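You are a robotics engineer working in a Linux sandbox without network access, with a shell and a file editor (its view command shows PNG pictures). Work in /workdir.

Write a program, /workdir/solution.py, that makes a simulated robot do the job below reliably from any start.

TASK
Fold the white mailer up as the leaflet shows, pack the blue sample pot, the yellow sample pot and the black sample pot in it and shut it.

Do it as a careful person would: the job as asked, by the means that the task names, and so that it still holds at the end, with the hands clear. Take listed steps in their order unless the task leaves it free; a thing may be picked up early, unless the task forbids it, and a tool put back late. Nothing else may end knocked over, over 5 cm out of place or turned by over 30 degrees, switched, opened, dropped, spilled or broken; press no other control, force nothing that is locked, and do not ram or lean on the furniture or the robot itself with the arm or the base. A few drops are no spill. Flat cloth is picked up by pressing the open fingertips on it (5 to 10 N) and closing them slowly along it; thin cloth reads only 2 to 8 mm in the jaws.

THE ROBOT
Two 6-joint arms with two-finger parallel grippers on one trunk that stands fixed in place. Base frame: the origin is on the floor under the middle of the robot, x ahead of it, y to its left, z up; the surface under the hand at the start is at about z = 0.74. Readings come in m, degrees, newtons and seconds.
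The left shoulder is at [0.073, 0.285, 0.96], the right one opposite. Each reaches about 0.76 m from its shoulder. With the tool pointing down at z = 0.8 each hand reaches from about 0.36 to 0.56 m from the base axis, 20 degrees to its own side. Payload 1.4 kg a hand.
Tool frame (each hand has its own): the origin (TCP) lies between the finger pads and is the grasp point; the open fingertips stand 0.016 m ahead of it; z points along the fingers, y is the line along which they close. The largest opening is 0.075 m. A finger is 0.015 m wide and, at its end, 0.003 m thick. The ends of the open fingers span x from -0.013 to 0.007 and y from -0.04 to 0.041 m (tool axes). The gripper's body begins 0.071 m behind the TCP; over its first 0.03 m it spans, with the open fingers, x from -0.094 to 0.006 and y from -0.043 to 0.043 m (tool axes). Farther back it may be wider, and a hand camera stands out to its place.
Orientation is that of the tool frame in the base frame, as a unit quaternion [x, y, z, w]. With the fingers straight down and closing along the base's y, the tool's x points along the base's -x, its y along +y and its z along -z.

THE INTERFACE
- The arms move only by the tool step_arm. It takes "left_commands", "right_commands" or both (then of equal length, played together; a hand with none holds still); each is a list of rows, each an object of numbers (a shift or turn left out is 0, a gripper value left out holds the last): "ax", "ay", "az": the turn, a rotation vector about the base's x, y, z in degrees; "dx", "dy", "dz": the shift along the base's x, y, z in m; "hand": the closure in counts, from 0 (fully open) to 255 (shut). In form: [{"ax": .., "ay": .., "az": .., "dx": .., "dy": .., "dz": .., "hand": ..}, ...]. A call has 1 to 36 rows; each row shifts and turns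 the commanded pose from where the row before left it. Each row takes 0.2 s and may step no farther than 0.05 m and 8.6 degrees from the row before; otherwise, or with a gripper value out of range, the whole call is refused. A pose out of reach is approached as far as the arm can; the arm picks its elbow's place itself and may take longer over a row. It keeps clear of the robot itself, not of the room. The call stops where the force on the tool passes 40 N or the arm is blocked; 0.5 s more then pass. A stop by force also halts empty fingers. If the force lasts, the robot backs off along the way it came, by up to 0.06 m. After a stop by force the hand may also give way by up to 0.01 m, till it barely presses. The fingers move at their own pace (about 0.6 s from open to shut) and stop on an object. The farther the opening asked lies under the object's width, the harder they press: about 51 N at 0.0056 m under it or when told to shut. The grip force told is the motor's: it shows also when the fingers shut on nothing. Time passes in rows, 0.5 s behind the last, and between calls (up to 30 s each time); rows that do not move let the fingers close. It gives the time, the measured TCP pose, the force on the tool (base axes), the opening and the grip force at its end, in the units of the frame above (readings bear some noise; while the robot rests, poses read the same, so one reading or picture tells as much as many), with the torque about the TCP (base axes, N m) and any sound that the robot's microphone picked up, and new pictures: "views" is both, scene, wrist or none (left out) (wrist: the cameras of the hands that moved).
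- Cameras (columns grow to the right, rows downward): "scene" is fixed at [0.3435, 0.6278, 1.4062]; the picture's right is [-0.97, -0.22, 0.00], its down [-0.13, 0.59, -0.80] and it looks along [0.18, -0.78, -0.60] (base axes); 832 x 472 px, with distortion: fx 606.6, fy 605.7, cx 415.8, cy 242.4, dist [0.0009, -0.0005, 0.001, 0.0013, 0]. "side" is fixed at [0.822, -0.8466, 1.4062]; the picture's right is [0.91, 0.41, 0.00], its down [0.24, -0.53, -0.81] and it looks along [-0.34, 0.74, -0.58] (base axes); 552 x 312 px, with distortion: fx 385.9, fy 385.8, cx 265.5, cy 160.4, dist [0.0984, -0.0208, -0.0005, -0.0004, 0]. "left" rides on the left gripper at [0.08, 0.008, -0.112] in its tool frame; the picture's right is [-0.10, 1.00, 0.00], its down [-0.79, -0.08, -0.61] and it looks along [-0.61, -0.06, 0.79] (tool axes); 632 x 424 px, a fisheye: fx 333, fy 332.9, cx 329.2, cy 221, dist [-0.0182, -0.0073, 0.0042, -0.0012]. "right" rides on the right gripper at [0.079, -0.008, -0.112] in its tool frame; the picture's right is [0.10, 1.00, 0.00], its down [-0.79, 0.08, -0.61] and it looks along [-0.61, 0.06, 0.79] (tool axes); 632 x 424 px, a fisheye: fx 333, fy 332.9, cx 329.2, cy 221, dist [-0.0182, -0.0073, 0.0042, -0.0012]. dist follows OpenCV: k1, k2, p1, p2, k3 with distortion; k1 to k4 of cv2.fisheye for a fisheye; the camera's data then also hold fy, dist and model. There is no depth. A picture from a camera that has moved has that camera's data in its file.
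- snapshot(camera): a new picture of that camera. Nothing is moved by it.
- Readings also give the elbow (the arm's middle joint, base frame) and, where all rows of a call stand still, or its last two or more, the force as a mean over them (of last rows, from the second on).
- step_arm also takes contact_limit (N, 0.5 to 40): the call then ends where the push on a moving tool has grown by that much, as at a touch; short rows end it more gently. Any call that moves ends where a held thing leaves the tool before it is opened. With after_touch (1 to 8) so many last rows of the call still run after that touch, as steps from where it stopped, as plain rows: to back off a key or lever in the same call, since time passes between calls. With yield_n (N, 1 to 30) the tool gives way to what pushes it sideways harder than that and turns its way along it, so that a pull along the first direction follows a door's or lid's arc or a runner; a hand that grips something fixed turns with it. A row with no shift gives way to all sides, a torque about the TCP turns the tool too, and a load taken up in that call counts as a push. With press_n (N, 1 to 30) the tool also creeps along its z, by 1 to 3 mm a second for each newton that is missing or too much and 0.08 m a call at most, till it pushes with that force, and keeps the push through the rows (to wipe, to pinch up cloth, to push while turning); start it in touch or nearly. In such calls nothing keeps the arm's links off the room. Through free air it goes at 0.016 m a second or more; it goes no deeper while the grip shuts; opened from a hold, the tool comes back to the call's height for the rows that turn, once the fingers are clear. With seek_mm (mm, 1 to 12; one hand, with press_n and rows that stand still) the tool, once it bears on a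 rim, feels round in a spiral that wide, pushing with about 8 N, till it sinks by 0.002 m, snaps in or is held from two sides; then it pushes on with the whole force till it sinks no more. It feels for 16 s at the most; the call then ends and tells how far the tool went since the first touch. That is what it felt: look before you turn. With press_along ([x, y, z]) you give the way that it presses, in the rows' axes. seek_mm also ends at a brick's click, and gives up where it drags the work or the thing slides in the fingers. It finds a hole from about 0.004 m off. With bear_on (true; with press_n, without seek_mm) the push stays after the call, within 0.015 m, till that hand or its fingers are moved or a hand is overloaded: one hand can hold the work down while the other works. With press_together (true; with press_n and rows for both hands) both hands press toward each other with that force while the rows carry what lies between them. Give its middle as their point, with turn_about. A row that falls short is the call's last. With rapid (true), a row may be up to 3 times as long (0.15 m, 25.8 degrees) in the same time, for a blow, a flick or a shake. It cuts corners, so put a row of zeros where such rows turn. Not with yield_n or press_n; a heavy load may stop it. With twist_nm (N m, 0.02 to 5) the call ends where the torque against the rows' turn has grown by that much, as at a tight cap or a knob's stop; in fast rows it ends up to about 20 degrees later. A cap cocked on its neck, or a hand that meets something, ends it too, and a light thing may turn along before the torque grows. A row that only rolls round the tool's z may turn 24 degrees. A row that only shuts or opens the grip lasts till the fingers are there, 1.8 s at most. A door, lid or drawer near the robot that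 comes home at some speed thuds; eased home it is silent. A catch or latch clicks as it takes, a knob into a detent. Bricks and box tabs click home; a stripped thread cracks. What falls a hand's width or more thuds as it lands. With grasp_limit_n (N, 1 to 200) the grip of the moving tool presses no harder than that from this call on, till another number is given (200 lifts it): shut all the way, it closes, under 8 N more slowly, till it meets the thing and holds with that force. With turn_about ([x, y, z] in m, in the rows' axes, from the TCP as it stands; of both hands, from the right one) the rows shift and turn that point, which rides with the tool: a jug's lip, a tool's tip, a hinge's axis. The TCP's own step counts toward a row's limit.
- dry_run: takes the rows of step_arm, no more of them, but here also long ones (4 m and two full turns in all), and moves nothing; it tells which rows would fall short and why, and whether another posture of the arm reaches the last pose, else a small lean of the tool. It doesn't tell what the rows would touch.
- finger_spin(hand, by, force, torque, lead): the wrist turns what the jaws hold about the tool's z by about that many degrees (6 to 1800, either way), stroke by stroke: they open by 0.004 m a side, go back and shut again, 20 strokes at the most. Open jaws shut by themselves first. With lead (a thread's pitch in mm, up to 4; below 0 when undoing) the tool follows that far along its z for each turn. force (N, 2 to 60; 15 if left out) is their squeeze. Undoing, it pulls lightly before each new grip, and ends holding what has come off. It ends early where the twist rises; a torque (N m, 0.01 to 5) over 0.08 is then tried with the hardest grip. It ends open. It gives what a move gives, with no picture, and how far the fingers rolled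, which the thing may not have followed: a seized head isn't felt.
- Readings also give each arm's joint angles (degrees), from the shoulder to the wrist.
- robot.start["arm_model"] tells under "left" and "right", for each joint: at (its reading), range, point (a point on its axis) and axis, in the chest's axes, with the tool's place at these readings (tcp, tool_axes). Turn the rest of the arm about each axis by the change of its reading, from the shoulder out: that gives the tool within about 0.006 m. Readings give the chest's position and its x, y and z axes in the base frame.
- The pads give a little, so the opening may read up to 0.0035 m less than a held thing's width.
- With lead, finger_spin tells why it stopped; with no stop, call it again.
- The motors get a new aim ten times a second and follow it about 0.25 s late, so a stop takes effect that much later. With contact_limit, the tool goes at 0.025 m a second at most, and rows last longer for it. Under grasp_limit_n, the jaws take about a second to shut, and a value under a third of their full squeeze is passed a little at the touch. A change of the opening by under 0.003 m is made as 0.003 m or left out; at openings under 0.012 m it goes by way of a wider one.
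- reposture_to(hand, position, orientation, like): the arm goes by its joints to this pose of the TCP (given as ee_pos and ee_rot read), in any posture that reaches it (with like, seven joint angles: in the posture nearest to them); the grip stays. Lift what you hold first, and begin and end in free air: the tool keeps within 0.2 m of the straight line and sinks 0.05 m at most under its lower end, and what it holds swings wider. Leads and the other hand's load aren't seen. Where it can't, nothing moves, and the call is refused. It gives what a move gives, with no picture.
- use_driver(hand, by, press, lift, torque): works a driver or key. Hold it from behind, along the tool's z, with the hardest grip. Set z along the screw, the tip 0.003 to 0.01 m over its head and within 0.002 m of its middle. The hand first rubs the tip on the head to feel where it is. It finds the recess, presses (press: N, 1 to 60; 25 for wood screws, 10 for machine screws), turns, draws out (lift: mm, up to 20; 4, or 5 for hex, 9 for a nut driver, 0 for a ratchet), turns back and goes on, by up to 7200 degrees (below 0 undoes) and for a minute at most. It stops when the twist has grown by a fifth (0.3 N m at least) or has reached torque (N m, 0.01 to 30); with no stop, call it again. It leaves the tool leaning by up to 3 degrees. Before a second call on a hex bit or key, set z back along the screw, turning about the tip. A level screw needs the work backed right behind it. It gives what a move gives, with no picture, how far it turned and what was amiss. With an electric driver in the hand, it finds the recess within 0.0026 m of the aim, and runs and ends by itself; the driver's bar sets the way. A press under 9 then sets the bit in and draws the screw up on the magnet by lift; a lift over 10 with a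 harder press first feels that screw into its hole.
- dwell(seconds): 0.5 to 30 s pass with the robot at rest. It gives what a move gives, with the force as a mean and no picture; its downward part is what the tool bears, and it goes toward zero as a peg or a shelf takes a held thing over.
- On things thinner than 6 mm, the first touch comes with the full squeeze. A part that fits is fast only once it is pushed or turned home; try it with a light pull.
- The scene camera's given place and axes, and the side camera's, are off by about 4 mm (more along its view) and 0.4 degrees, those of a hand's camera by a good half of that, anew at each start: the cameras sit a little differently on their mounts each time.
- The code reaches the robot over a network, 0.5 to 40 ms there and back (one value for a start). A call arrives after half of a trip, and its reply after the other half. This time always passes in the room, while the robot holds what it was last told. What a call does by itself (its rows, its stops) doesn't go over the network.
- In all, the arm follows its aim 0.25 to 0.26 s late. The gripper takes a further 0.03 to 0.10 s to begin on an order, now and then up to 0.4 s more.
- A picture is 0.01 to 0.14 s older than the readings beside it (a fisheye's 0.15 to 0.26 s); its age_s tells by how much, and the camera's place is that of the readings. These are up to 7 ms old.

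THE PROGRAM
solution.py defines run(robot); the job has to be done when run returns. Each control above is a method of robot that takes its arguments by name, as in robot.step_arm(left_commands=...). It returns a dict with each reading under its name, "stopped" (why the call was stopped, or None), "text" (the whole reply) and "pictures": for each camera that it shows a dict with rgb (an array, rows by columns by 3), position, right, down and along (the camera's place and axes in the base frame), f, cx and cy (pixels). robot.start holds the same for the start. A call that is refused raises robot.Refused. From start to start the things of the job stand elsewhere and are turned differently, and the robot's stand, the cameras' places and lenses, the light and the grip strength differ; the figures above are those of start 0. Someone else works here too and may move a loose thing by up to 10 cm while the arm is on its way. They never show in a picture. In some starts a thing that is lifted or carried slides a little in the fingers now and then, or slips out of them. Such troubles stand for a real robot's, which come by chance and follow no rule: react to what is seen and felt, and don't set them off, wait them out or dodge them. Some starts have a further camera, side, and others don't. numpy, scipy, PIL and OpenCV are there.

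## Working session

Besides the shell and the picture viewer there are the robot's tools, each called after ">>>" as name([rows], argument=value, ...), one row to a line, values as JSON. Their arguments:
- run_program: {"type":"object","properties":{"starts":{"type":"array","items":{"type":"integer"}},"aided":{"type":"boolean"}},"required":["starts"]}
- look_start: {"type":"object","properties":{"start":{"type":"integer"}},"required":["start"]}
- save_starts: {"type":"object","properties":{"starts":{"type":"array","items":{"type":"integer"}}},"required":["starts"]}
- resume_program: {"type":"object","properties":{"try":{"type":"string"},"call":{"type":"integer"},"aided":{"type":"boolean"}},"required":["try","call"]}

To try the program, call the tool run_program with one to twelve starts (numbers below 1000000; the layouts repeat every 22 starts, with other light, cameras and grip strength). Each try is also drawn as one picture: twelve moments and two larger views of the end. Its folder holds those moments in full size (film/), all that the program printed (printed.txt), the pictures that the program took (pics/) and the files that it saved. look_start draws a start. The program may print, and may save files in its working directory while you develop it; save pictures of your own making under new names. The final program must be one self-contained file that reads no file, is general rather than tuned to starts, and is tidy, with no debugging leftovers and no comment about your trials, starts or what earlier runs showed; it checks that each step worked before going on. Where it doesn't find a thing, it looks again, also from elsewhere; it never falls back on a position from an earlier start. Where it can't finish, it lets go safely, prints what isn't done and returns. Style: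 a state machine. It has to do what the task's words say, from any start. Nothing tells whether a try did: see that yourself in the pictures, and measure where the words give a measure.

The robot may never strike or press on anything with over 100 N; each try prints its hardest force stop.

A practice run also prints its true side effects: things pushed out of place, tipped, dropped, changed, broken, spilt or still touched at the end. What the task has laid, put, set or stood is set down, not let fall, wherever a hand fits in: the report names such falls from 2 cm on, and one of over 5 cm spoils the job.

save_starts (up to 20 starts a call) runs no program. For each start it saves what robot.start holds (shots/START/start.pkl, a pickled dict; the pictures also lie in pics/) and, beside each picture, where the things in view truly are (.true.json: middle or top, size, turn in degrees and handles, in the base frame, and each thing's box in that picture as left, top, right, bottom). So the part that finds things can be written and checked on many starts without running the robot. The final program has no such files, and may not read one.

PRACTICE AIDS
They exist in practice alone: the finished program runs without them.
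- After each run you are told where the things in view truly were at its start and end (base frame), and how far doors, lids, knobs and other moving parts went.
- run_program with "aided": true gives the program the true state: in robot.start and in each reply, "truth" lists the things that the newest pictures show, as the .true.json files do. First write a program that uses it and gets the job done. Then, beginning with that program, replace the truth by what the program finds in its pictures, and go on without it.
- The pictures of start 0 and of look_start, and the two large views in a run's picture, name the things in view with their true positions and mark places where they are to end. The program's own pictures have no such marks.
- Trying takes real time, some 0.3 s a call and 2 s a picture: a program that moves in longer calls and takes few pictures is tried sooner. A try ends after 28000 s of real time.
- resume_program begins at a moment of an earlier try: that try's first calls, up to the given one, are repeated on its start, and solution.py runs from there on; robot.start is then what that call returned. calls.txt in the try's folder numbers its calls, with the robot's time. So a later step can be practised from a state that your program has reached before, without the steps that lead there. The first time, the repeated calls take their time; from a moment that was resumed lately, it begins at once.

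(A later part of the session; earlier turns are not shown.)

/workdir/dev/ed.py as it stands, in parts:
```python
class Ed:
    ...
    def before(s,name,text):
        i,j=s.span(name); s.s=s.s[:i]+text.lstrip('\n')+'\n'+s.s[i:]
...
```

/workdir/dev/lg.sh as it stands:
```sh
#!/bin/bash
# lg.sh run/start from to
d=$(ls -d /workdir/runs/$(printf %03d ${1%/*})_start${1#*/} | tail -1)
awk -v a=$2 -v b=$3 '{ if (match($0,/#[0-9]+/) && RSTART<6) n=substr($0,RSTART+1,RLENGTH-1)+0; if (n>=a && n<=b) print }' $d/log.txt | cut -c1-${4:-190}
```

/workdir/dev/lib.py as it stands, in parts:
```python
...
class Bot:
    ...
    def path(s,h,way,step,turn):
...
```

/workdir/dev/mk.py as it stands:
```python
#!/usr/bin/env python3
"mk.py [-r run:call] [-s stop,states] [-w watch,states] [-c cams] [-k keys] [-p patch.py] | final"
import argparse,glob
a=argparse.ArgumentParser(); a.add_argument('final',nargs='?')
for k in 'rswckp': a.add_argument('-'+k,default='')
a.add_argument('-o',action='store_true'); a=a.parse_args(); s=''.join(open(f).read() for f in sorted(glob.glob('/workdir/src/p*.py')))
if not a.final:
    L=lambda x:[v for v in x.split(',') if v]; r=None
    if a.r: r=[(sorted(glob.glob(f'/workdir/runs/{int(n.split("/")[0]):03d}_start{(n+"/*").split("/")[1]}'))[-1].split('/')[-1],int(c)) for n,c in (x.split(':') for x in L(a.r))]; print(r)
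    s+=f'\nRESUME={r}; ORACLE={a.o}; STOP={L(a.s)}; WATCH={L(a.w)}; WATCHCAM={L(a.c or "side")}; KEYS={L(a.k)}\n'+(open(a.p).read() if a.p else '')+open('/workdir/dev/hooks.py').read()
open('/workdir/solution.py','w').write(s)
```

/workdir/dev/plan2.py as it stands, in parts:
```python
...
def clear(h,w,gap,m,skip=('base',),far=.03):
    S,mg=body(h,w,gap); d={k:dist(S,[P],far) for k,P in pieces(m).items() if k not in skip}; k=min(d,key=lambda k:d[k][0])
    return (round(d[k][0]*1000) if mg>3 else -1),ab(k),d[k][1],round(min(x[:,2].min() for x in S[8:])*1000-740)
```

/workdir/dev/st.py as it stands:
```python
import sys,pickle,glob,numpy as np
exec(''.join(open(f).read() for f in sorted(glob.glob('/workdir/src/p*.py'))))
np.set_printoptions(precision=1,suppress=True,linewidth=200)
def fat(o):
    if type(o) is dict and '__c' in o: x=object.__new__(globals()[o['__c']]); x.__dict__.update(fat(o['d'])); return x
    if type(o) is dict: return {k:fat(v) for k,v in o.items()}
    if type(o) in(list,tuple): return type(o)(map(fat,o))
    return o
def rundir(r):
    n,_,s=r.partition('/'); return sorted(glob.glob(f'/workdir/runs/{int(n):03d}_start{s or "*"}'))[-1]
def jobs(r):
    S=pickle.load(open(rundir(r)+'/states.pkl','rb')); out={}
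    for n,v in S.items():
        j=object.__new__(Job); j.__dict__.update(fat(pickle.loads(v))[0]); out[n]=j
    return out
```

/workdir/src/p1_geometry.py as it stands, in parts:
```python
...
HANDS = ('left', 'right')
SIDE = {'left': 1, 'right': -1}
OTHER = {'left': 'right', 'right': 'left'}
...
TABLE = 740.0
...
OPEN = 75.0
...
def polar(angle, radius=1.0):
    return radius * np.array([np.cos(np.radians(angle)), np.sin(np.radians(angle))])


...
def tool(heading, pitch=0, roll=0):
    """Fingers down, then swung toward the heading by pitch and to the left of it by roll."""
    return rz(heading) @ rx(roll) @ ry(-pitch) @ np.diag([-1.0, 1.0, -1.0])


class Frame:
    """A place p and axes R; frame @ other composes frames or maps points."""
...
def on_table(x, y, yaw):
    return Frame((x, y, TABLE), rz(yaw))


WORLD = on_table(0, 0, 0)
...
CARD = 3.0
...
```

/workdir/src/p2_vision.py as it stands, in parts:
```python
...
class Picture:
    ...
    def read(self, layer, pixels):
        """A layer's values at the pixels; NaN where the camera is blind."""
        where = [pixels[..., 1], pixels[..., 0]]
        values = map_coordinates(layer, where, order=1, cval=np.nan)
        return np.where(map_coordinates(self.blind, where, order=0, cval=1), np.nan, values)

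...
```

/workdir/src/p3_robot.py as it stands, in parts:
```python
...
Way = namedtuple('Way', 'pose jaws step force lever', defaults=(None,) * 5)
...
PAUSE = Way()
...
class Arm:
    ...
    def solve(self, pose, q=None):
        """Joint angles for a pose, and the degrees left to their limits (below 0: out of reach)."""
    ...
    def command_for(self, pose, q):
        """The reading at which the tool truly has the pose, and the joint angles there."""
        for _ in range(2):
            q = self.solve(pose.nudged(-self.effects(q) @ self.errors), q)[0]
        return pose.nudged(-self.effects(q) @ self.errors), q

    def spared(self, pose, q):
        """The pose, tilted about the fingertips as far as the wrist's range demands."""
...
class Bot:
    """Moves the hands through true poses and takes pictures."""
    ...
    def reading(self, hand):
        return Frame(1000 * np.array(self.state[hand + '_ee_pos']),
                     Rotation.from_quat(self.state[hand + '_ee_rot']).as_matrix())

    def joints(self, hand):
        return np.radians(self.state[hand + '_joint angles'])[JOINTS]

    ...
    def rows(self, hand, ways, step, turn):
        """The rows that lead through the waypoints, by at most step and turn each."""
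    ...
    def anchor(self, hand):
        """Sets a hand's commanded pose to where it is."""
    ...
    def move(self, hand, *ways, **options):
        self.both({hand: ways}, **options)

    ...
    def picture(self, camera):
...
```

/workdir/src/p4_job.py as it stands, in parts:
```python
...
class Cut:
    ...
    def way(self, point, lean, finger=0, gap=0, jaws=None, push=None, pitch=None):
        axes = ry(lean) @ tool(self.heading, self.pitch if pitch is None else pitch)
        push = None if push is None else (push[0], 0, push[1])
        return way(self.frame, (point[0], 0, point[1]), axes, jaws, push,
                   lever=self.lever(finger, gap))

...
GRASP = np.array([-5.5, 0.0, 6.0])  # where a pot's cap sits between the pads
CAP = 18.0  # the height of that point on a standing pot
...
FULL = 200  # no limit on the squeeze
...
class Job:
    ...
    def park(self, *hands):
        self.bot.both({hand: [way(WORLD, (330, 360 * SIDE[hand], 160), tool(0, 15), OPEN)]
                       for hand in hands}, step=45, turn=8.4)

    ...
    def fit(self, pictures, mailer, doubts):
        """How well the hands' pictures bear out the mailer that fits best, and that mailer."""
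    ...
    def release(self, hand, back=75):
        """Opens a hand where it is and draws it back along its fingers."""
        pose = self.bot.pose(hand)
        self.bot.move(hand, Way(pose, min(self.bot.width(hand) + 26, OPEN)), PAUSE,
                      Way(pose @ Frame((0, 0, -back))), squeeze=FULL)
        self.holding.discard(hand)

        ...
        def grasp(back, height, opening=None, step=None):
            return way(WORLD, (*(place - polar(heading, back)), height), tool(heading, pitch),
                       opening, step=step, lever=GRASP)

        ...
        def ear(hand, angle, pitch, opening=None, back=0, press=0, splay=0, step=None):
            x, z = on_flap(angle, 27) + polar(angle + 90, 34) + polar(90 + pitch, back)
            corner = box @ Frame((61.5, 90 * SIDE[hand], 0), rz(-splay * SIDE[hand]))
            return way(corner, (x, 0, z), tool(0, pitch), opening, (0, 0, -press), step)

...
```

View /workdir/dev/m1.png

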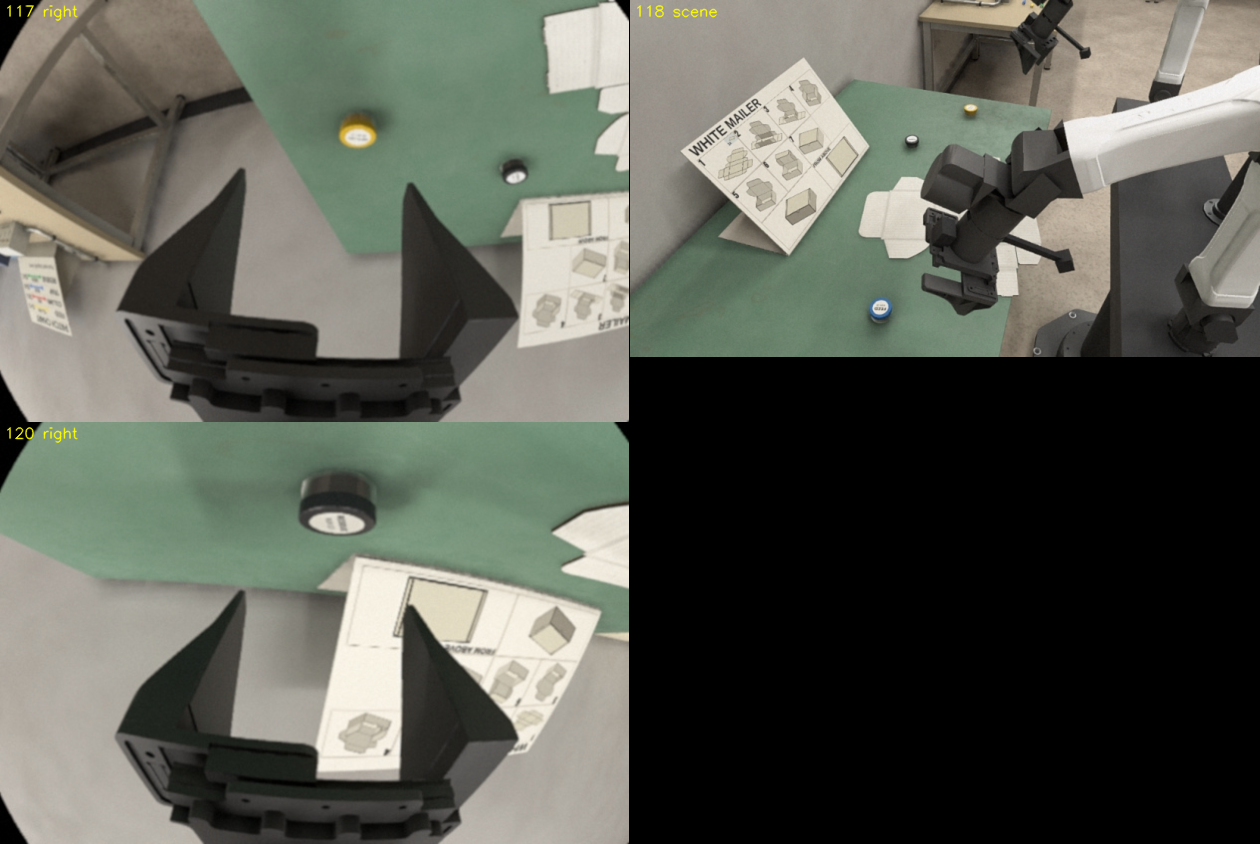

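```bash
cd /workdir; dev/lg.sh 100/53 303 354 135 | grep -v true | head -64; dev/lg.sh 100/55 83 90 135| grep -v true | head -5
```

```text
   #303 l(-87 149 190) o(-60 27 -0.1) e(-2 2 0) F(0 0 -1) w74.6 r(-84 -141 188) o(61 29 -0.3) e(1 5 -2) F(0 -0 -0) w74.6
  #305 look (380 7 0) moved(5 7 0) sup 0.88 err[-0.5  1.6  0.8] bw 0/-0
   #306 l(-49 352 161) o(-1 15 -0.2) e(1 -1 1) F(-1 -2 -1) w74.6
   #307 r(67 -94 115) o(6 2 1.1) e(-23 -4 79) F(11 5 1) w34.7 ! right hand SHORT: row 9 (row 9: joint 4 at its end (1 is at the shoulde
  #308 anchor right 
   #309 r(76 -91 42) o(2 -1 -0.2) e(-14 -1 9) F(-0 1 -0) w34.7 ! right hand SHORT: row 6 (row 6: joint 4 at its end (1 is at the should
  #310 anchor right 
   #311 r(79 -90 49) o(2 1 0.8) e(3 2 5) F(-11 -4 0) w0.0
raise_back_wall: the ear is not in the jaws
   #312 l(-66 353 217) o(-1 15 -0.1) e(-1 -0 -1) F(-0 -0 -2) w74.6
   #313 l(-66 353 217) o(-0 15 -0.0) e(-0 0 -0) F(0 1 0) w74.6
   #314 l(-50 356 162) o(-0 15 -0.1) e(-0 2 2) F(0 0 2) w74.6
   #315 r(75 -91 89) o(2 1 1.2) e(-3 -0 -21) F(7 3 0) w26.1 ! right hand SHORT: row 4 (row 4: joint 4 at its end (1 is at the shoulder)
  #316 anchor right 
   #317 r(74 -96 103) o(1 2 1.6) e(-4 -6 -20) F(-12 -5 -2) w26.1 ! right hand SHORT: row 2 (row 2: joint 4 at its end (1 is at the shou
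  #318 anchor right 
   #319 r(-53 -366 153) o(-0 15 -0.3) e(-2 0 -8) F(2 1 -1) w74.9
#319 t=564 real=802 == raise_back_wall right
   #320 l(-87 152 189) o(-60 27 -0.2) e(-2 3 -1) F(-1 0 1) w74.6 r(-86 -150 189) o(59 28 0.2) e(-1 -3 -1) F(-2 -1 -1) w74.9
  #322 look (379 4 -1) moved(-1 -2 -1) sup 0.89 err[-1.3  1.   0.5] bw 0/-0
   #323 l(-58 352 160) o(1 15 -0.0) e(-1 -2 0) F(1 -1 0) w74.6
   #324 r(67 -93 118) o(6 1 1.1) e(-21 -6 82) F(-11 -5 -2) w35.0 ! right hand SHORT: row 9 (row 9: joint 4 at its end (1 is at the shou
  #325 anchor right 
   #326 r(81 -88 35) o(1 -1 -0.4) e(-7 0 0) F(-8 -3 1) w35.0
   #327 r(100 -82 54) o(1 4 1.8) e(11 7 16) F(8 4 8) w0.0
raise_back_wall: the ear is not in the jaws
   #328 l(-74 354 215) o(1 15 -0.0) e(0 1 -3) F(-2 0 -2) w74.6
   #329 l(-74 356 215) o(1 15 0.0) e(0 2 -0) F(-1 0 -0) w74.6
   #330 l(-58 357 163) o(1 15 0.0) e(0 2 3) F(-0 1 3) w74.6
   #331 r(98 -84 105) o(0 6 2.6) e(-2 -1 -13) F(9 4 -0) w26.1 ! right hand SHORT: row 4 (row 4: joint 4 at its end (1 is at the shoulde
  #332 anchor right 
   #333 r(97 -85 106) o(0 6 2.7) e(-3 -2 -17) F(1 1 -1) w26.1 ! right hand SHORT: row 1 (row 1: joint 4 at its end (1 is at the shoulde
  #334 anchor right 
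   #335 r(-42 -365 157) o(1 17 -0.8) e(-2 1 -4) F(-4 1 -3) w74.6 ! stopped in row 8 (right hand): the arm was blocked; the commanded po
   #336 r(-61 -363 214) o(1 16 -0.6) e(-1 1 1) F(-4 0 -3) w74.6
   #337 r(-62 -362 217) o(1 15 -0.5) e(-1 1 3) F(-3 -0 -1) w74.6
   #338 r(-37 -369 167) o(1 15 -0.2) e(4 -3 8) F(-1 0 2) w74.6
#338 t=588 real=821 == raise_back_wall right
   #339 l(-92 146 189) o(-58 28 -0.2) e(-3 1 -0) F(-1 0 -0) w74.6 r(-84 -152 193) o(61 27 0.2) e(-2 -2 4) F(-2 -1 1) w74.6
  #341 look (375 -3 -3) moved(-4 -7 -1) sup 0.89 err[-0.4  1.7  0.6] bw 0/-0
   #342 l(-62 359 161) o(2 15 -0.1) e(-0 -1 1) F(-4 -1 -2) w74.6
   #343 r(71 -94 119) o(5 0 1.2) e(-16 -5 84) F(8 3 1) w34.7 ! right hand SHORT: row 10 (row 10: joint 4 at its end (1 is at the should
  #344 anchor right 
   #345 r(84 -89 38) o(1 0 0.1) e(-4 0 3) F(3 1 -1) w34.7
   #346 r(86 -89 38) o(0 1 0.7) e(-2 0 2) F(0 0 1) w2.0
   #347 r(56 -87 46) o(1 44 1.3) e(7 7 9) F(-1 -0 4) w2.0
   #348 l(59 92 48) o(-0 -3 0.1) e(1 2 4) F(3 -0 2) w34.7
   #349 l(57 89 49) o(-0 -3 -0.7) e(0 -1 4) F(-2 -0 2) w2.3
   #350 r(18 -92 99) o(-0 35 -0.4) e(-0 -2 -4) F(3 4 -1) w30.0
   #351 r(-29 -360 159) o(2 15 -0.2) e(-0 -1 -1) F(-4 2 -1) w74.6
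   #352 l(42 94 28) o(-8 43 -0.6) e(48 -28 44) F(-4 -0 16) w2.0
#352 t=613 real=857 == roll_side right
   #353 r(-87 -150 188) o(59 28 0.2) e(-3 -3 -2) F(-2 -1 -1) w74.6
  #83 pots far 715.0 blue(401 374)err(2 -3) yellow(430 -263)err(0 2) black(338 -298)err(1 2)
   #84 r(-268 146 74) o(-103 15 0.4) e(-0 -2 0) F(0 -1 0) w74.5
clear_pots: the black pot is not where it was seen
   #86 l(316 4 247) o(-121 5 -0.1) e(-1 -1 -2) F(1 1 -1) w74.9
   #87 l(316 3 247) o(-121 5 -0.1) e(-0 -1 0) F(0 2 -2) w74.9
```

```bash
cd /workdir; cat > /tmp/a.py <<'E'
exec(open('/workdir/dev/st.py').read())
J=jobs('100/53'); print([ (n,j.state) for n,j in J.items() if j.state=='raise_back_wall'])
j=J[319]; b=j.bot; a=b.arms['right']; box=on_table(380,7,0)
print(np.degrees(a.low),np.degrees(a.high))
for bx,by in ((380,7),(365,0),(365,-25)):
  box=on_table(bx,by,0)
  for z,p in ((115,0),(115,8),(115,14),(35,0),(35,5),(35,8)):
    W=way(box,(88.5,-90,z),tool(0,p)); c,q=a.command_for(W.pose,b.joints('right')); s=a.spared(c,q); q2,sl=a.solve(s,q)
    print(bx,by,z,p,np.degrees(q),'spared',np.degrees(q2),round(sl,1))
E
python3 /tmp/a.py; grep -h 'SHORT' runs/09[2]*/log.txt runs/100*/log.txt | grep -o 'row [0-9]*: [^;]*' | sed 's/row [0-9]*: //' | sort | uniq -c
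```

```text
[(302, 'raise_back_wall'), (319, 'raise_back_wall'), (338, 'raise_back_wall')]
[-148.  -88.    2.  -88.    2. -118.] [173. 118. 175.  88. 178. 118.]
380 7 115 0 [23.1 69.8 21.2 93.  87.5 22.8] spared [23.1 69.6 21.2 93.5 87.5 22.9] -90
380 7 115 8 [24.2 60.9 37.  81.9 90.9 23.7] spared [24.2 61.  36.6 82.2 90.8 23.8] 5.8
380 7 115 14 [25.2 51.  55.6 67.8 93.5 24.2] spared [25.2 51.  55.4 68.1 93.5 24.3] 19.9
380 7 35 0 [23.  82.2 13.8 90.8 87.6 22.8] spared [21.7 88.4  4.2 99.5 81.6 11.9] -90
380 7 35 5 [23.8 67.1 43.6 71.9 89.6 23.4] spared [23.8 67.1 43.4 72.1 89.5 23.5] 15.9
380 7 35 8 [24.2 62.3 52.7 64.8 90.9 23.7] spared [24.2 62.3 52.5 65.  90.8 23.8] 23.0
365 0 115 0 [23.  73.  13.8 99.5 87.5 22.8] spared [23.  73.  13.8 99.5 87.5 22.9] -90
365 0 115 8 [24.2 53.8 50.3 75.7 90.9 23.7] spared [24.2 53.9 50.1 75.9 90.8 23.8] 12.1
365 0 115 14 [25.2 46.1 64.4 64.  93.5 24.2] spared [25.2 46.1 64.2 64.2 93.5 24.4] 23.8
365 0 35 0 [23.  69.1 40.2 77.8 87.6 22.7] spared [23.  69.2 39.9 78.2 87.5 22.8] 9.8
365 0 35 5 [23.7 61.1 55.3 66.2 89.6 23.4] spared [23.7 61.  55.2 66.4 89.5 23.5] 21.6
365 0 35 8 [24.2 57.3 62.4 60.2 90.9 23.7] spared [24.2 57.3 62.2 60.4 90.8 23.8] 27.6
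365 -25 115 0 [20.4 65.3 29.3 92.5 87.6 20.1] spared [20.4 60.4 38.2 86.9 87.5 20.4] 1.1
365 -25 115 8 [21.5 50.4 56.5 72.8 90.5 21. ] spared [21.5 50.5 56.3 73.  90.5 21.1] 15.0
365 -25 115 14 [22.4 43.2 69.3 61.6 92.9 21.5] spared [22.4 43.2 69.2 61.8 92.9 21.6] 26.2
365 -25 35 0 [20.4 65.1 48.  74.  87.6 20.1] spared [20.4 65.2 47.8 74.3 87.5 20.2] 13.7
365 -25 35 5 [21.1 58.1 61.  63.4 89.4 20.7] spared [21.1 58.1 60.9 63.5 89.3 20.8] 24.5
365 -25 35 8 [21.5 54.6 67.5 57.6 90.5 21. ] spared [21.5 54.6 67.4 57.8 90.5 21.1] 30.2
     11 joint 4 at its end (1 is at the shoulder)
      3 joint 6 at its end (1 is at the shoulder)
     16 the arm can't take that pose from this posture
      7 the arm would meet the other arm
      2 the arm would meet the robot's body
```

```bash
cd /workdir; grep -A12 -m1 '#84 ' runs/100_start55/log.txt >/dev/null; grep 'pots far' runs/100_start55/log.txt | head -3 | cut -c1-130; dev/lg.sh 100/54 124 131 200 | grep -v true; dev/lg.sh 100/57 160 190 130 | grep -v true
```

```text
  #83 pots far 715.0 blue(401 374)err(2 -3) yellow(430 -263)err(0 2) black(338 -298)err(1 2)
  #103 pots far 715.0 blue(401 373)err(2 -5) yellow(429 -263)err(-0 1) black(373 -375)err(1 3)
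  #118 pots far 715.0 blue(400 373)err(1 -4) yellow(430 -264)err(0 1) black(580 -395)err(-3 2)
  #124 pots far 760.0 blue(586 396)err(-2 -1) yellow(580 -395)err(4 4) black(578 -312)err(1 3)
#124 t=169 real=227 == turn_blank right
   #125 l(-120 118 192) o(-43 28 0.2) e(3 0 2) F(-5 1 -3) w74.9 r(-38 -166 188) o(76 28 0.3) e(2 -0 -2) F(3 0 2) w74.6
  #127 look (413 -69 -16) moved(-0 1 0) sup 0.92 err[ 0.1 -0.6 -0. ] 
   #128 l(-88 116 16) o(1 12 -0.3) e(3 0 2) F(-0 0 1) w0.0 r(154 -49 18) o(31 15 0.2) e(4 1 5) F(-1 0 2) w0.0
   #129 l(-91 116 2) o(1 11 -0.1) e(11 -3 10) F(0 -0 5) w0.0 r(150 -50 1) o(31 15 0.1) e(13 8 19) F(-5 -4 6) w0.0
   #130 l(-14 246 1) o(0 10 -3.8) e(-24 -20 15) F(1 -1 -0) w0.0 r(-2 -21 5) o(30 18 -2.0) e(67 -5 14) F(-1 0 0) w0.0 ! stopped in row 10 (left hand): the force on the tool passed its limit 
turn_blank: stopped in row 10 (left hand): the force on the tool passed its limit at 40 N (the readings are from after the stop); the commanded pose is now the measured one
   #131 l(-24 250 55) o(1 10 -3.8) e(0 -2 -4) F(4 -1 -3) w25.9
   #160 l(186 81 4) o(-90 14 1.9) e(6 -24 8) F(3 0 4) w0.0 r(-115 39 3) o(-61 8 2.7) e(13 3 7) F(3 1 4) w0.0
   #161 l(172 97 4) o(-90 14 1.7) e(4 -25 8) F(-0 -6 2) w0.0 r(-126 31 3) o(-61 8 2.9) e(12 5 7) F(1 2 5) w0.0
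   #162 l(174 98 70) o(-91 10 0.4) e(-0 1 -3) F(0 -0 -2) w0.0 r(-125 29 70) o(-61 10 -0.1) e(-1 1 -3) F(-1 0 -2) w0.0
#162 t=229 real=324 == turn_blank right
   #163 l(150 84 187) o(-150 28 -0.0) e(3 -0 -3) F(1 -0 -2) w74.8 r(-146 84 188) o(-30 28 -0.1) e(1 -1 -2) F(1 -0 -1) w75.0
  #165 look (398 -87 86) moved(3 2 -4) sup 0.86 err[ 0.2 -0.1  0.2] 
#165 t=231 real=329 == raise_front_wall right
   #166 l(142 91 190) o(-146 28 0.2) e(0 -3 -0) F(1 -1 0) w74.8 r(-154 72 191) o(-27 28 -0.6) e(-1 -2 0) F(-1 -1 0) w75.0
  #168 look (398 -86 86) moved(0 0 0) sup 0.85 err[-0.2 -0.2  0.1] fw 0/-0
   #169 r(-90 35 14) o(-90 0 2.3) e(0 -0 2) F(-1 2 2) w75.0
   #170 r(-92 36 -2) o(-90 0 1.4) e(26 -17 34) F(4 2 23) w74.4
   #171 r(-94 36 -2) o(-90 0 1.5) e(24 -17 34) F(3 -1 23) w67.9
   #172 r(-92 36 8) o(-90 3 -13.6) e(9 -13 32) F(1 -2 20) w67.3
   #173 r(-81 37 15) o(-90 10 -35.1) e(-11 -6 43) F(1 -0 0) w26.0 ! stopped in row 5 (right hand): the force on the tool passed it
raise_front_wall: stopped in row 5 (right hand): the force on the tool passed its limit at 40 N (the readings are from after the s
   #174 l(164 109 239) o(-146 28 0.3) e(0 1 -3) F(-1 -2 -1) w74.8
   #175 l(165 109 239) o(-146 28 0.5) e(0 -0 -1) F(0 0 -1) w74.8
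   #176 l(439 98 161) o(-87 15 -0.4) e(-2 1 1) F(-1 1 0) w74.8
   #177 r(-43 44 52) o(-91 11 -33.3) e(4 -1 -9) F(-4 2 -1) w52.0
   #178 r(-40 43 116) o(-92 11 -31.9) e(4 -1 -9) F(-5 4 -2) w52.0
   #179 r(-273 49 149) o(-87 15 1.5) e(4 -0 -11) F(1 0 0) w75.0
#179 t=259 real=351 == raise_front_wall right
   #180 l(141 99 191) o(-146 28 -0.2) e(0 4 1) F(1 1 -1) w74.8 r(-148 74 182) o(-27 28 2.2) e(4 -2 -8) F(-1 2 -2) w75.0
  #182 look (396 -89 86) moved(-3 2 0) sup 0.83 err[-0.5 -2.3 -0.3] fw 13/12
   #183 r(-85 32 7) o(-91 0 3.9) e(5 -3 -4) F(0 -1 1) w75.0
   #184 r(-89 34 -2) o(-92 -1 1.0) e(25 -16 30) F(-3 3 24) w74.8
   #185 r(-84 37 3) o(-91 -2 2.2) e(30 -14 35) F(0 -1 -0) w71.8 ! stopped in row 1 (right hand): the force on the tool passed its 
raise_front_wall: stopped in row 1 (right hand): the force on the tool passed its limit at 40 N (the readings are from after the s
   #186 l(167 113 241) o(-146 28 0.0) e(-1 1 -3) F(0 1 -2) w74.8
   #187 l(166 113 241) o(-146 27 0.1) e(-0 0 -0) F(1 0 -1) w74.8
   #188 l(441 94 160) o(-86 15 -0.4) e(-2 0 -0) F(-3 3 -2) w74.8
   #189 r(-89 36 54) o(-91 -1 1.3) e(-3 1 -8) F(-0 2 -1) w74.8
   #190 r(-92 36 114) o(-91 -0 0.4) e(-2 1 -9) F(0 1 -2) w74.8
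```

```bash
cd /workdir; grep -n '== ' runs/100_start59/log.txt | sed -n '8,16p' | cut -c1-70; dev/lg.sh 100/59 205 285 130 | grep -v true | grep -v 'w7[45]\.[0-9] r' | cut -c1-110 | head -90
```

```text
91:#146 t=195 real=265 == turn_blank right
100:#155 t=210 real=287 == turn_blank right
108:#164 t=224 real=307 == turn_blank right
111:#167 t=226 real=311 == raise_front_wall right
140:#200 t=292 real=393 == face_mailer right
148:#208 t=310 real=412 == face_mailer right
149:#208 t=310 real=412 == fold_back_ear right
211:#276 t=440 real=538 == fold_back_ear right
232:#300 t=491 real=592 == fold_front_ear right
   #205 r(-70 88 104) o(-171 0 -0.5) e(0 1 -4) F(-0 -0 -1) w29.6
  #208 look (387 -72 3) moved(7 3 0) sup 0.87 err[-1.9 -1.5 -0.1] lfe -0/-10 rfe 0/-7
#208 t=310 real=412 == face_mailer right
#208 t=310 real=412 == fold_back_ear right
  #211 look (388 -71 3) moved(1 1 0) sup 0.87 err[-2.4 -2.5 -0.2] lfe -1/-10 rfe -0/-7 rbe 2/1
   #212 r(87 -114 13) o(0 1 2.4) e(-1 2 1) F(0 0 2) w68.0
   #213 r(87 -116 -3) o(0 -1 1.8) e(23 20 57) F(-2 1 21) w67.8
   #214 r(87 -116 -3) o(0 -1 1.9) e(23 20 57) F(-1 3 21) w66.1
   #215 r(87 -114 6) o(0 3 -14.4) e(25 5 55) F(1 1 21) w60.4
   #216 r(88 -108 16) o(1 9 -36.3) e(22 -13 68) F(3 2 20) w53.6
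   #217 r(88 -119 45) o(-0 0 -0.1) e(-0 1 0) F(-4 -0 -1) w75.0
   #218 l(-76 153 190) o(-63 28 0.3) e(1 1 -0) F(-1 0 0) w74.6
  #220 look (387 -68 3) moved(-1 2 0) sup 0.93 err[-1.6 -1.9 -0.1] lfe -1/-10 rfe -0/-7 rbe 12/12
   #221 r(88 -114 13) o(-0 0 1.9) e(-0 1 1) F(2 0 2) w67.0
   #222 r(87 -116 -2) o(-0 -1 -0.7) e(22 16 56) F(-4 -3 22) w67.0
   #223 r(87 -114 -2) o(-0 -1 -0.1) e(22 18 55) F(-2 -1 21) w61.5
   #224 r(87 -113 6) o(0 3 -15.2) e(25 4 56) F(-5 -2 22) w58.1
   #225 r(89 -92 4) o(0 9 -29.3) e(25 2 57) F(-6 -4 1) w0.0
   #226 r(115 -120 103) o(-1 5 0.5) e(26 1 57) F(-3 -0 -0) w75.0
   #227 l(-74 151 190) o(-63 28 0.4) e(2 -1 -0) F(1 -1 0) w74.6
  #229 look (387 -50 5) moved(2 19 2) sup 0.96 err[-2.1 -1.5 -0.2] lfe -1/-10 rfe -0/-7 rbe 13/12
   #230 r(119 -113 74) o(-0 5 2.5) e(29 2 62) F(5 1 1) w67.0
   #231 r(95 -129 4) o(-0 0 -4.0) e(30 5 65) F(9 2 3) w67.0
   #232 r(93 -126 2) o(-0 0 -4.0) e(28 7 62) F(-3 -0 1) w0.0
   #233 r(93 -122 2) o(-0 4 -12.6) e(29 -1 63) F(10 2 1) w0.0
   #234 r(116 -160 102) o(-0 5 0.6) e(27 3 57) F(-5 -0 -1) w74.6
   #235 l(-69 153 191) o(-65 28 0.5) e(2 -1 1) F(0 -1 0) w74.6
  #237 look (384 -46 6) moved(-2 4 1) sup 0.96 err[-2.4 -0.9  0.1] lfe -1/-10 rfe -0/-7 rbe 8/8
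   #238 r(116 -114 70) o(-0 6 2.6) e(26 2 58) F(1 -1 2) w67.7
   #239 r(93 -131 4) o(-1 0 -4.0) e(28 4 64) F(-9 -2 5) w67.7
   #240 r(93 -125 1) o(-0 0 -3.3) e(28 8 62) F(-1 1 1) w0.0
   #241 r(93 -123 2) o(-1 4 -12.5) e(29 -3 63) F(3 -1 2) w0.0
   #242 r(115 -162 103) o(-1 5 0.6) e(26 1 58) F(-4 0 0) w75.0
   #243 l(-66 155 190) o(-65 28 0.5) e(2 -0 0) F(1 -1 1) w74.6
  #245 look (381 -43 6) moved(-3 3 0) sup 0.96 err[-1.8 -0.9 -0.1] lfe -1/-10 rfe -0/-7 rbe 8/7
   #246 r(117 -115 72) o(-0 5 2.4) e(27 1 60) F(2 -0 0) w68.0
   #247 r(92 -133 3) o(-1 0 -4.0) e(27 2 63) F(-6 -2 2) w68.0
   #248 r(92 -130 1) o(-0 0 -3.8) e(27 5 61) F(3 1 2) w0.0
   #249 r(92 -128 2) o(-0 4 -12.3) e(27 -4 62) F(4 0 2) w0.0
   #250 r(115 -165 106) o(-1 5 0.8) e(26 2 61) F(5 1 0) w75.0
   #251 l(-66 155 191) o(-65 28 0.4) e(2 -0 1) F(1 -1 0) w74.6
  #253 look (379 -40 6) moved(-2 4 -0) sup 0.96 err[-1.5 -1.6  0. ] lfe -1/-10 rfe -0/-7 rbe 8/7
   #254 r(115 -115 69) o(-0 5 2.5) e(25 1 57) F(1 -0 1) w67.8
   #255 r(93 -132 4) o(-1 0 -4.1) e(28 3 64) F(10 1 1) w67.8
   #256 r(92 -129 1) o(-0 0 -4.1) e(27 6 61) F(-1 -0 0) w0.0
   #257 r(92 -127 2) o(-0 4 -12.5) e(27 -3 62) F(3 -1 3) w0.0
   #258 r(113 -161 104) o(-1 6 0.5) e(24 4 59) F(5 0 1) w75.0
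   #259 l(-67 154 190) o(-65 28 0.5) e(2 -1 1) F(0 -0 -0) w74.6
  #261 look (376 -38 6) moved(-3 2 -0) sup 0.96 err[-1.8 -1.1 -0.4] lfe -1/-10 rfe -0/-7 rbe 8/7
   #262 r(114 -115 72) o(-1 5 2.9) e(25 0 60) F(-3 -2 2) w68.0
   #263 r(92 -132 4) o(-1 0 -4.2) e(27 4 63) F(-8 -3 4) w68.0
   #264 r(91 -129 1) o(-0 0 -3.9) e(26 6 60) F(-7 -0 3) w0.0
   #265 r(92 -126 2) o(-1 4 -12.5) e(27 -2 61) F(-0 -1 1) w0.0
   #266 r(114 -162 103) o(-1 6 0.6) e(24 4 57) F(-2 -0 0) w74.6
   #267 l(-67 154 190) o(-65 28 0.5) e(2 -1 1) F(1 -2 1) w74.6
  #269 look (373 -37 5) moved(-2 2 -0) sup 0.96 err[-1.4 -1.7 -0.1] lfe -1/-10 rfe -0/-7 rbe 8/7
fold_back_ear: the right back ear does not stay up
   #270 l(-80 177 240) o(-64 28 0.9) e(-2 0 -4) F(-0 -0 -2) w74.6
   #271 l(-80 177 239) o(-64 28 1.2) e(-0 -0 -1) F(1 -1 1) w74.6
   #272 l(-6 398 163) o(-6 15 0.1) e(1 -0 3) F(-5 -1 -2) w74.6
   #273 r(135 -161 205) o(-1 11 1.5) e(22 2 43) F(-7 -0 -2) w74.6 ! right hand SHORT: row 6 (row 6: joint 4 at
  #274 anchor right 
   #275 r(133 -161 202) o(-0 11 1.5) e(-1 -0 -3) F(-9 -1 -4) w74.6
   #276 r(-73 -322 159) o(-6 15 -0.2) e(0 -3 -1) F(5 -1 0) w74.6
#276 t=440 real=538 == fold_back_ear right
  #279 look (372 -38 5) moved(-1 -1 -0) sup 0.90 err[-0.2 -0.6 -0.1] lfe -1/-10 rfe -1/-7 rbe 7/7
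   #280 r(89 -113 14) o(0 0 2.4) e(1 2 2) F(2 0 2) w67.7
   #281 r(87 -118 -2) o(0 -1 -0.6) e(22 17 56) F(0 -0 20) w67.7
   #282 r(87 -116 -2) o(-0 -1 -0.1) e(22 19 56) F(-2 0 21) w60.9
   #283 r(87 -114 6) o(0 3 -14.3) e(24 6 56) F(1 -1 20) w56.3
   #284 r(89 -108 15) o(0 9 -35.7) e(21 -13 69) F(0 -0 19) w53.6
   #285 r(90 -120 46) o(-0 1 -0.2) e(2 2 1) F(-1 -0 0) w74.5
```

```bash
cd /workdir; grep -E '^ +#22[456] ' runs/100_start59/log.txt | cut -c1-300; sed -n '224,226p' runs/100_start59/calls.txt | cut -c1-200; grep -h -o '! .*' runs/092_start*/log.txt runs/100_start*/log.txt | sed 's/[0-9.]\+/N/g' | cut -c1-90 | sort | uniq -c | sort -rn | head -20
```

```text
   #224 r(87 -113 6) o(0 3 -15.2) e(25 4 56) F(-5 -2 22) w58.1
   #225 r(89 -92 4) o(0 9 -29.3) e(25 2 57) F(-6 -4 1) w0.0
   #226 r(115 -120 103) o(-1 5 0.5) e(26 1 57) F(-3 -0 -0) w75.0
224 343.2 s step_arm
225 348.5 s step_arm
226 351.2 s step_arm
     43 ! heard: click, click
     24 ! stopped in row N (right hand): the held thing left the tool; the comma
     20 ! stopped in row N (left hand): the held thing left the tool; the comman
     16 ! right hand SHORT: row N (row N: the arm can't take that pose from this posture; short by
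     13 ! stopped in row N (right hand): the arm was blocked; the commanded pose
     10 ! right hand SHORT: row N (row N: joint N at its end (N is at the shoulder); short by N m 
      5 ! right hand SHORT: row N (row N: the arm would meet the other arm; short by N m and N deg
      4 ! left hand SHORT: row N (row N: joint N at its end (N is at the shoulder); short by N m a
      2 ! stopped in row N (right hand): the force on the tool passed its limit 
      2 ! stopped in row N (right hand): the arm was blocked (hand on the robot'
      2 ! right hand SHORT: row N (row N: the arm would meet the robot's body; short by N m and N 
      1 ! the right forearm leant on something, up to N N
      1 ! stopped in row N (left hand): the force on the tool passed its limit a
      1 ! stopped in row N (left hand): the force on the tool passed its limit 
      1 ! left hand SHORT: row N (row N: the arm would meet the other arm; short by N m and N degr
```

```bash
cd /workdir; cat > /tmp/pp.py <<'E'
_old_send=Bot.send
def _send(s,rows,sq):
    _old_send(s,rows,sq)
    if s.robot.n in (216,224,225,226): print('TEXT',s.robot.n,repr(s.state['stopped']),[k for k in s.state if not k.startswith(('left_','right_'))],[l for l in s.state['text'].split('\n') if not l.startswith(('left_','chest'))], len(rows['right']))
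    if s.robot.n>=226: raise KeyboardInterrupt
Bot.send=_send
E
python3 dev/mk.py -r 100/59:208 -p /tmp/pp.py
```

```text
[('100_start59', 208)]
```

>>> resume_program(try="100_start59", call=208, aided=true)

```text
start 59: the program ran to its end; ended at 347 s after 18 calls; force stops 0; side effects: none; picture: runs/101_start59/film.png
truly, at the start (base frame, m): white mailer middle [0.462, -0.026, 0.741], turned -42.0 degrees; blue sample pot middle [0.417, 0.255, 0.752], turned 78.0 degrees; white mailer inside top [0.465, -0.023, 0.743], turned -42.0 degrees; yellow sample pot middle [0.507, -0.317, 0.752], turned 128.0 degrees; black sample pot middle [0.338, -0.285, 0.752], turned -110.0 degrees; white mailer right front ear middle [0.488, -0.173, 0.741], turned to -0.0 degrees (shut 90.0, open 0.0); white mailer left inner wall middle [0.319, 0.104, 0.741], turned to 0.0 degrees (shut 90.0, open 0.0); white mailer left wall top middle [0.344, 0.081, 0.741], turned to 0.0 degrees (shut 90.0, open 0.0); white mailer left front ear middle [0.314, -0.015, 0.741], turned to -0.0 degrees (shut 90.0, open 0.0); white mailer left outer wall middle [0.37, 0.058, 0.741], turned to 0.0 degrees (shut 90.0, open 0.0); white mailer front wall middle [0.4, -0.095, 0.741], turned to 0.0 degrees (shut 90.0, open 0.0); white mailer left back ear middle [0.437, 0.121, 0.741], turned to 0.0 degrees (shut 90.0, open 0.0); white mailer right outer wall middle [0.555, -0.11, 0.741], turned to 0.0 degrees (shut 90.0, open 0.0); white mailer right wall top middle [0.581, -0.134, 0.741], turned to 0.0 degrees (shut 90.0, open 0.0); white mailer right inner wall middle [0.606, -0.157, 0.741], turned to 0.0 degrees (shut 90.0, open 0.0); white mailer back wall middle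 [0.525, 0.043, 0.741], turned to -0.0 degrees (shut 90.0, open 0.0)
truly, at the end (base frame, m): white mailer middle [0.386, -0.07, 0.741], turned -87.0 degrees; blue sample pot middle [0.588, 0.391, 0.752], turned 93.0 degrees; white mailer inside top [0.39, -0.07, 0.743], turned -87.0 degrees; yellow sample pot middle [0.559, -0.474, 0.752], turned 112.0 degrees; black sample pot middle [0.584, -0.401, 0.752], turned -123.0 degrees; white mailer right back ear middle [0.485, -0.18, 0.752], turned to 22.3 degrees (shut 90.0, open 0.0); white mailer right outer wall middle [0.394, -0.195, 0.742], turned to 0.3 degrees (shut 90.0, open 0.0); white mailer right wall top middle [0.396, -0.229, 0.742], turned to -0.0 degrees (shut 90.0, open 0.0); white mailer right lid wing middle [0.578, -0.164, 0.742], turned to 1.3 degrees (shut 90.0, open 0.0); white mailer right inner wall middle [0.398, -0.264, 0.742], turned to -0.0 degrees (shut 90.0, open 0.0); white mailer back wall middle [0.479, -0.064, 0.741], turned to -0.0 degrees (shut 90.0, open 0.0); white mailer right front ear middle [0.326, -0.191, 0.771], turned to -7.4 degrees (shut 90.0, open 0.0); white mailer lid middle [0.57, -0.059, 0.742], turned to 0.1 degrees (shut 90.0, open 0.0); white mailer left front ear middle [0.311, 0.043, 0.771], turned to -10.0 degrees (shut 90.0, open 0.0); white mailer front wall middle [0.323, -0.073, 0.773], turned to 86.0 degrees (shut 90.0, open 0.0); white mailer left wall top middle [0.377, 0.09, 0.742], turned to -0.0 degrees (shut 90.0, open 0.0)
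truly, parts that move: white mailer right front ear turns from 90 (shut) to 0 (open) degrees: -0 at the start, -24.5 to 0.1 on the way, -7.4 at the end; white mailer left inner wall turns from 90 (shut) to 0 (open) degrees: 0 at the start, -0.1 to 0 on the way, -0.1 at the end; white mailer left wall top turns from 90 (shut) to 0 (open) degrees: 0 at the start, -0.1 to 0 on the way, -0 at the end; white mailer left front ear turns from 90 (shut) to 0 (open) degrees: -0 at the start, -24.5 to 0.1 on the way, -10 at the end; white mailer left outer wall turns from 90 (shut) to 0 (open) degrees: 0 at the start, 0 to 0.3 on the way, 0.1 at the end; white mailer front wall turns from 90 (shut) to 0 (open) degrees: 0 at the start, 0 to 146.8 on the way, 86 at the end; white mailer left back ear turns from 90 (shut) to 0 (open) degrees: 0 at the start, 0 to 0.3 on the way, 0.3 at the end; white mailer right outer wall turns from 90 (shut) to 0 (open) degrees: 0 at the start, 0 to 0.5 on the way, 0.3 at the end
TEXT 226 None ['stopped', 'text', 'time_s', "right joints allow a turn about the tool's z of", 'chest position', 'chest axes', 'truth', 'pictures'] ['time_s: 346.7', 'right_ee_pos: [0.4822, -0.1871, 0.8033]', 'right_ee_rot: [-0.025, 1.0, 0.006, 0.002]', 'right_ft_force: [-2.9, -0.7, -0.4]', 'right_torque: [-0.01, -0.07, -0.02]', 'right_gripper_width: 0.0746', 'right_finger_force: 0.0', 'right_joint angles: [13.7, 54.7, 0.0, 64.9, 60.0, 89.4, 10.8]', 'right_elbow: [0.289, -0.2441, 1.113]', "right joints allow a turn about the tool's z of: [110.0, -130.0]"] 9 #226 t=347 real=46 end
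```

```bash
cd /workdir; grep -E 'TEXT|^ +#22[456] ' runs/101_start59/log.txt | cut -c1-900
```

```text
TEXT 216 None ['stopped', 'text', 'time_s', "right joints allow a turn about the tool's z of", 'chest position', 'chest axes', 'truth', 'pictures'] ['time_s: 326.6', 'right_ee_pos: [0.4743, -0.1676, 0.7704]', 'right_ee_rot: [-0.055, 0.948, -0.303, 0.077]', 'right_ft_force: [0.9, 0.6, 18.4]', 'right_torque: [0.28, 0.1, -0.03]', 'right_gripper_width: 0.0534', 'right_finger_force: 3.8', 'right_joint angles: [28.6, 65.8, 0.0, 58.0, 64.4, 125.7, 24.7]', 'right_elbow: [0.289, -0.175, 1.068]', "right joints allow a turn about the tool's z of: [90.0, -150.0]"] 5
TEXT 224 None ['stopped', 'text', 'time_s', "right joints allow a turn about the tool's z of", 'chest position', 'chest axes', 'truth', 'pictures'] ['time_s: 342.8', 'right_ee_pos: [0.4781, -0.1747, 0.7636]', 'right_ee_rot: [-0.032, 0.991, -0.129, 0.029]', 'right_ft_force: [-4.0, -1.4, 20.4]', 'right_torque: [0.52, -0.03, -0.06]', 'right_gripper_width: 0.0534', 'right_finger_force: 15.2', 'right_joint angles: [20.7, 60.1, 0.0, 64.9, 56.6, 105.0, 17.2]', 'right_elbow: [0.2929, -0.2119, 1.0919]', "right joints allow a turn about the tool's z of: [100.0, -140.0]"] 6
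   #224 r(88 -114 6) o(0 3 -15.5) e(26 4 56) F(-4 -1 20) w53.4
TEXT 225 None ['stopped', 'text', 'time_s', "right joints allow a turn about the tool's z of", 'chest position', 'chest axes', 'truth', 'pictures'] ['time_s: 344.3', 'right_ee_pos: [0.4751, -0.1623, 0.7694]', 'right_ee_rot: [-0.063, 0.946, -0.308, 0.082]', 'right_ft_force: [-4.4, -4.2, 21.9]', 'right_torque: [0.41, 0.02, 0.03]', 'right_gripper_width: 0.0525', 'right_finger_force: 12.0', 'right_joint angles: [29.4, 66.3, 0.0, 57.3, 64.3, 126.4, 24.4]', 'right_elbow: [0.288, -0.171, 1.0658]', "right joints allow a turn about the tool's z of: [90.0, -150.0]"] 5
   #225 r(89 -107 15) o(1 9 -36.9) e(23 -15 69) F(-5 -4 22) w52.5
TEXT 226 None ['stopped', 'text', 'time_s', "right joints allow a turn about the tool's z of", 'chest position', 'chest axes', 'truth', 'pictures'] ['time_s: 346.7', 'right_ee_pos: [0.4822, -0.1871, 0.8033]', 'right_ee_rot: [-0.025, 1.0, 0.006, 0.002]', 'right_ft_force: [-2.9, -0.7, -0.4]', 'right_torque: [-0.01, -0.07, -0.02]', 'right_gripper_width: 0.0746', 'right_finger_force: 0.0', 'right_joint angles: [13.7, 54.7, 0.0, 64.9, 60.0, 89.4, 10.8]', 'right_elbow: [0.289, -0.2441, 1.113]', "right joints allow a turn about the tool's z of: [110.0, -130.0]"] 9
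```

```bash
cd /workdir; python3 - <<'E'
import re,glob,numpy as np
E=[]
for f in glob.glob('runs/100_start*/log.txt'):
    for l in open(f):
        for m in re.finditer(r'[lr]\((\S+) (\S+) (\S+)\) o\(\S+ (\S+) \S+\) e\((\S+) (\S+) (\S+)\) F\([^)]*\) w(\S+)',l):
            v=list(map(float,m.groups()))
            if v[2]>145 and v[7]>74: E.append(np.linalg.norm(v[4:7]))
E=np.array(E); print(len(E),[(t,int((E>t).sum())) for t in (4,5,6,7,8,10,15,30)])
import sys; sys.path.insert(0,'dev'); from ed import Ed
with Ed('p3_robot') as e:
    e.before('play','''
    def check_in(self, hands):
        """Anchors those hands in free air that rest far from their commanded poses."""
        for hand in hands:
            if np.linalg.norm(self.reading(hand).p - self.commands[hand].p) > 7:
                self.anchor(hand)
''')
with Ed('p4_job') as e:
    e.r('''                       for hand in hands}, step=45, turn=8.4)

''','''                       for hand in hands}, step=45, turn=8.4)
        self.bot.check_in(hands)

''')
    e.r('''            pictures = [self.bot.picture(hand) for hand in HANDS]
            share, mailer = self.fit(''','''            pictures = [self.bot.picture(hand) for hand in HANDS]
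            self.bot.check_in([*free, *still])
            share, mailer = self.fit(''')
    e.r('''        def grasp(back, height, opening=None, step=None):
            return way(WORLD, (*(place - polar(heading, back)), height), tool(heading, pitch),
                       opening, step=step, lever=GRASP)
''','''        def grasp(height, back=0, steeper=0, opening=None, step=None):
            return way(WORLD, (*(place - polar(heading, back)), height),
                       tool(heading, pitch - steeper), opening, step=step, lever=GRASP)
''')
    e.r('''            self.bot.move(hand, grasp(20, 85, OPEN), *[PAUSE] * 5, squeeze=FULL)
''','''            # A pitched hand has its camera low, so it looks from higher up.
            height, steeper = 85 + 2 * max(pitch - 25, 0), max(pitch - 39, 0)
            self.bot.move(hand, grasp(height, 20 + 3 * steeper, steeper, OPEN), *[PAUSE] * 5,
                          squeeze=FULL)
''')
    e.r("grasp(0, 55), grasp(0, CAP, step=12)","grasp(55), grasp(CAP, step=12)")
    e.d('workplace','''
    def workplace(self, y, x=380):
        return on_table(min(x, self.table.far - 315), y, 0)
''')
    e.r("goal = self.workplace(0 if last else 90 * SIDE[holder])","""m = SIDE[holder]
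        goal = self.workplace(15 * m, 370) if last else self.workplace(90 * m)""")
    e.r("self.bot.move(hand, ear(hand, angle, pitch, 35, 80), ear(hand, angle, pitch, step=15))",
        """self.bot.move(hand, ear(hand, angle, pitch + 9, 35, 80),
                          ear(hand, angle, pitch, step=15))""")
E
awk 'length>100{print FILENAME": "FNR}' src/*.py; grep -n 'def shift_mailer' -A16 src/p4_job.py
```

```text
1414 [(4, 355), (5, 218), (6, 134), (7, 94), (8, 64), (10, 25), (15, 4), (30, 2)]
692:    def shift_mailer(self):
693-        """Tows the mailer over to the other hand's side, or to the middle when both are done."""
694-        holder, last = OTHER[self.hand], self.hand != self.first
695-        m = SIDE[holder]
696-        goal = self.workplace(15 * m, 370) if last else self.workplace(90 * m)
697-        self.hold_front_wall(holder)
698-        self.park(self.hand)
699-        self.bot.move(holder, self.at_front_wall(goal, holder, 38), step=15)
700-        self.bot.move(holder, jaws(30), PAUSE, self.at_front_wall(goal, holder, 110))
701-        self.holding.clear()
702-        self.expect(pose=goal)
703-        self.hand = holder
704-        return 'raise_back_wall' if last else 'fold_back_ear'
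705-
706-    def raise_back_wall(self):
707-        """Raises the back wall by its ears, hand over hand, and holds it upright."""
708-        self.look({'back wall': (0, 90)})
```

```bash
cd /workdir; python3 - <<'E'
import sys; sys.path.insert(0,'dev'); from ed import Ed
with Ed('p3_robot') as e:
    e.r("self.commands[hand].p) > 7:","self.commands[hand].p) > 12:")
with Ed('p4_job') as e:
    e.d('let_go','''
    def let_go(self):
        """Frees both hands, one that steadies the mailer last, and takes them clear of it."""
        for hand in sorted(HANDS, key=lambda hand: hand in self.holding):
            for _ in range(2):
                try:
                    if hand == self.carrying:
                        self.carrying, pose = None, self.bot.pose(hand)
                        self.bot.move(hand, way(WORLD, (*(pose @ GRASP)[:2], CAP + CARD), pose.R,
                                                lever=GRASP), step=10)
                    self.release(hand, 60)
                    pose = self.bot.pose(hand)
                    self.bot.move(hand, Way(Frame((*pose.p[:2], max(pose.p[2], TABLE + 140)),
                                                  pose.R)))
                    self.park(hand)
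                    self.bot.anchor(hand)
                    break
                except Setback as setback:
                    print(f'letting go: {setback}')
        self.holding.clear()
''')
    e.r('''        holder, last = OTHER[self.hand], self.hand != self.first
        m = SIDE[holder]
''','''        holder, m, last = OTHER[self.hand], -SIDE[self.hand], self.hand != self.first
''')
E
python3 dev/mk.py -w shut_lid -c scene -k l,tf,lW,rW
```

```text
(no output)
```

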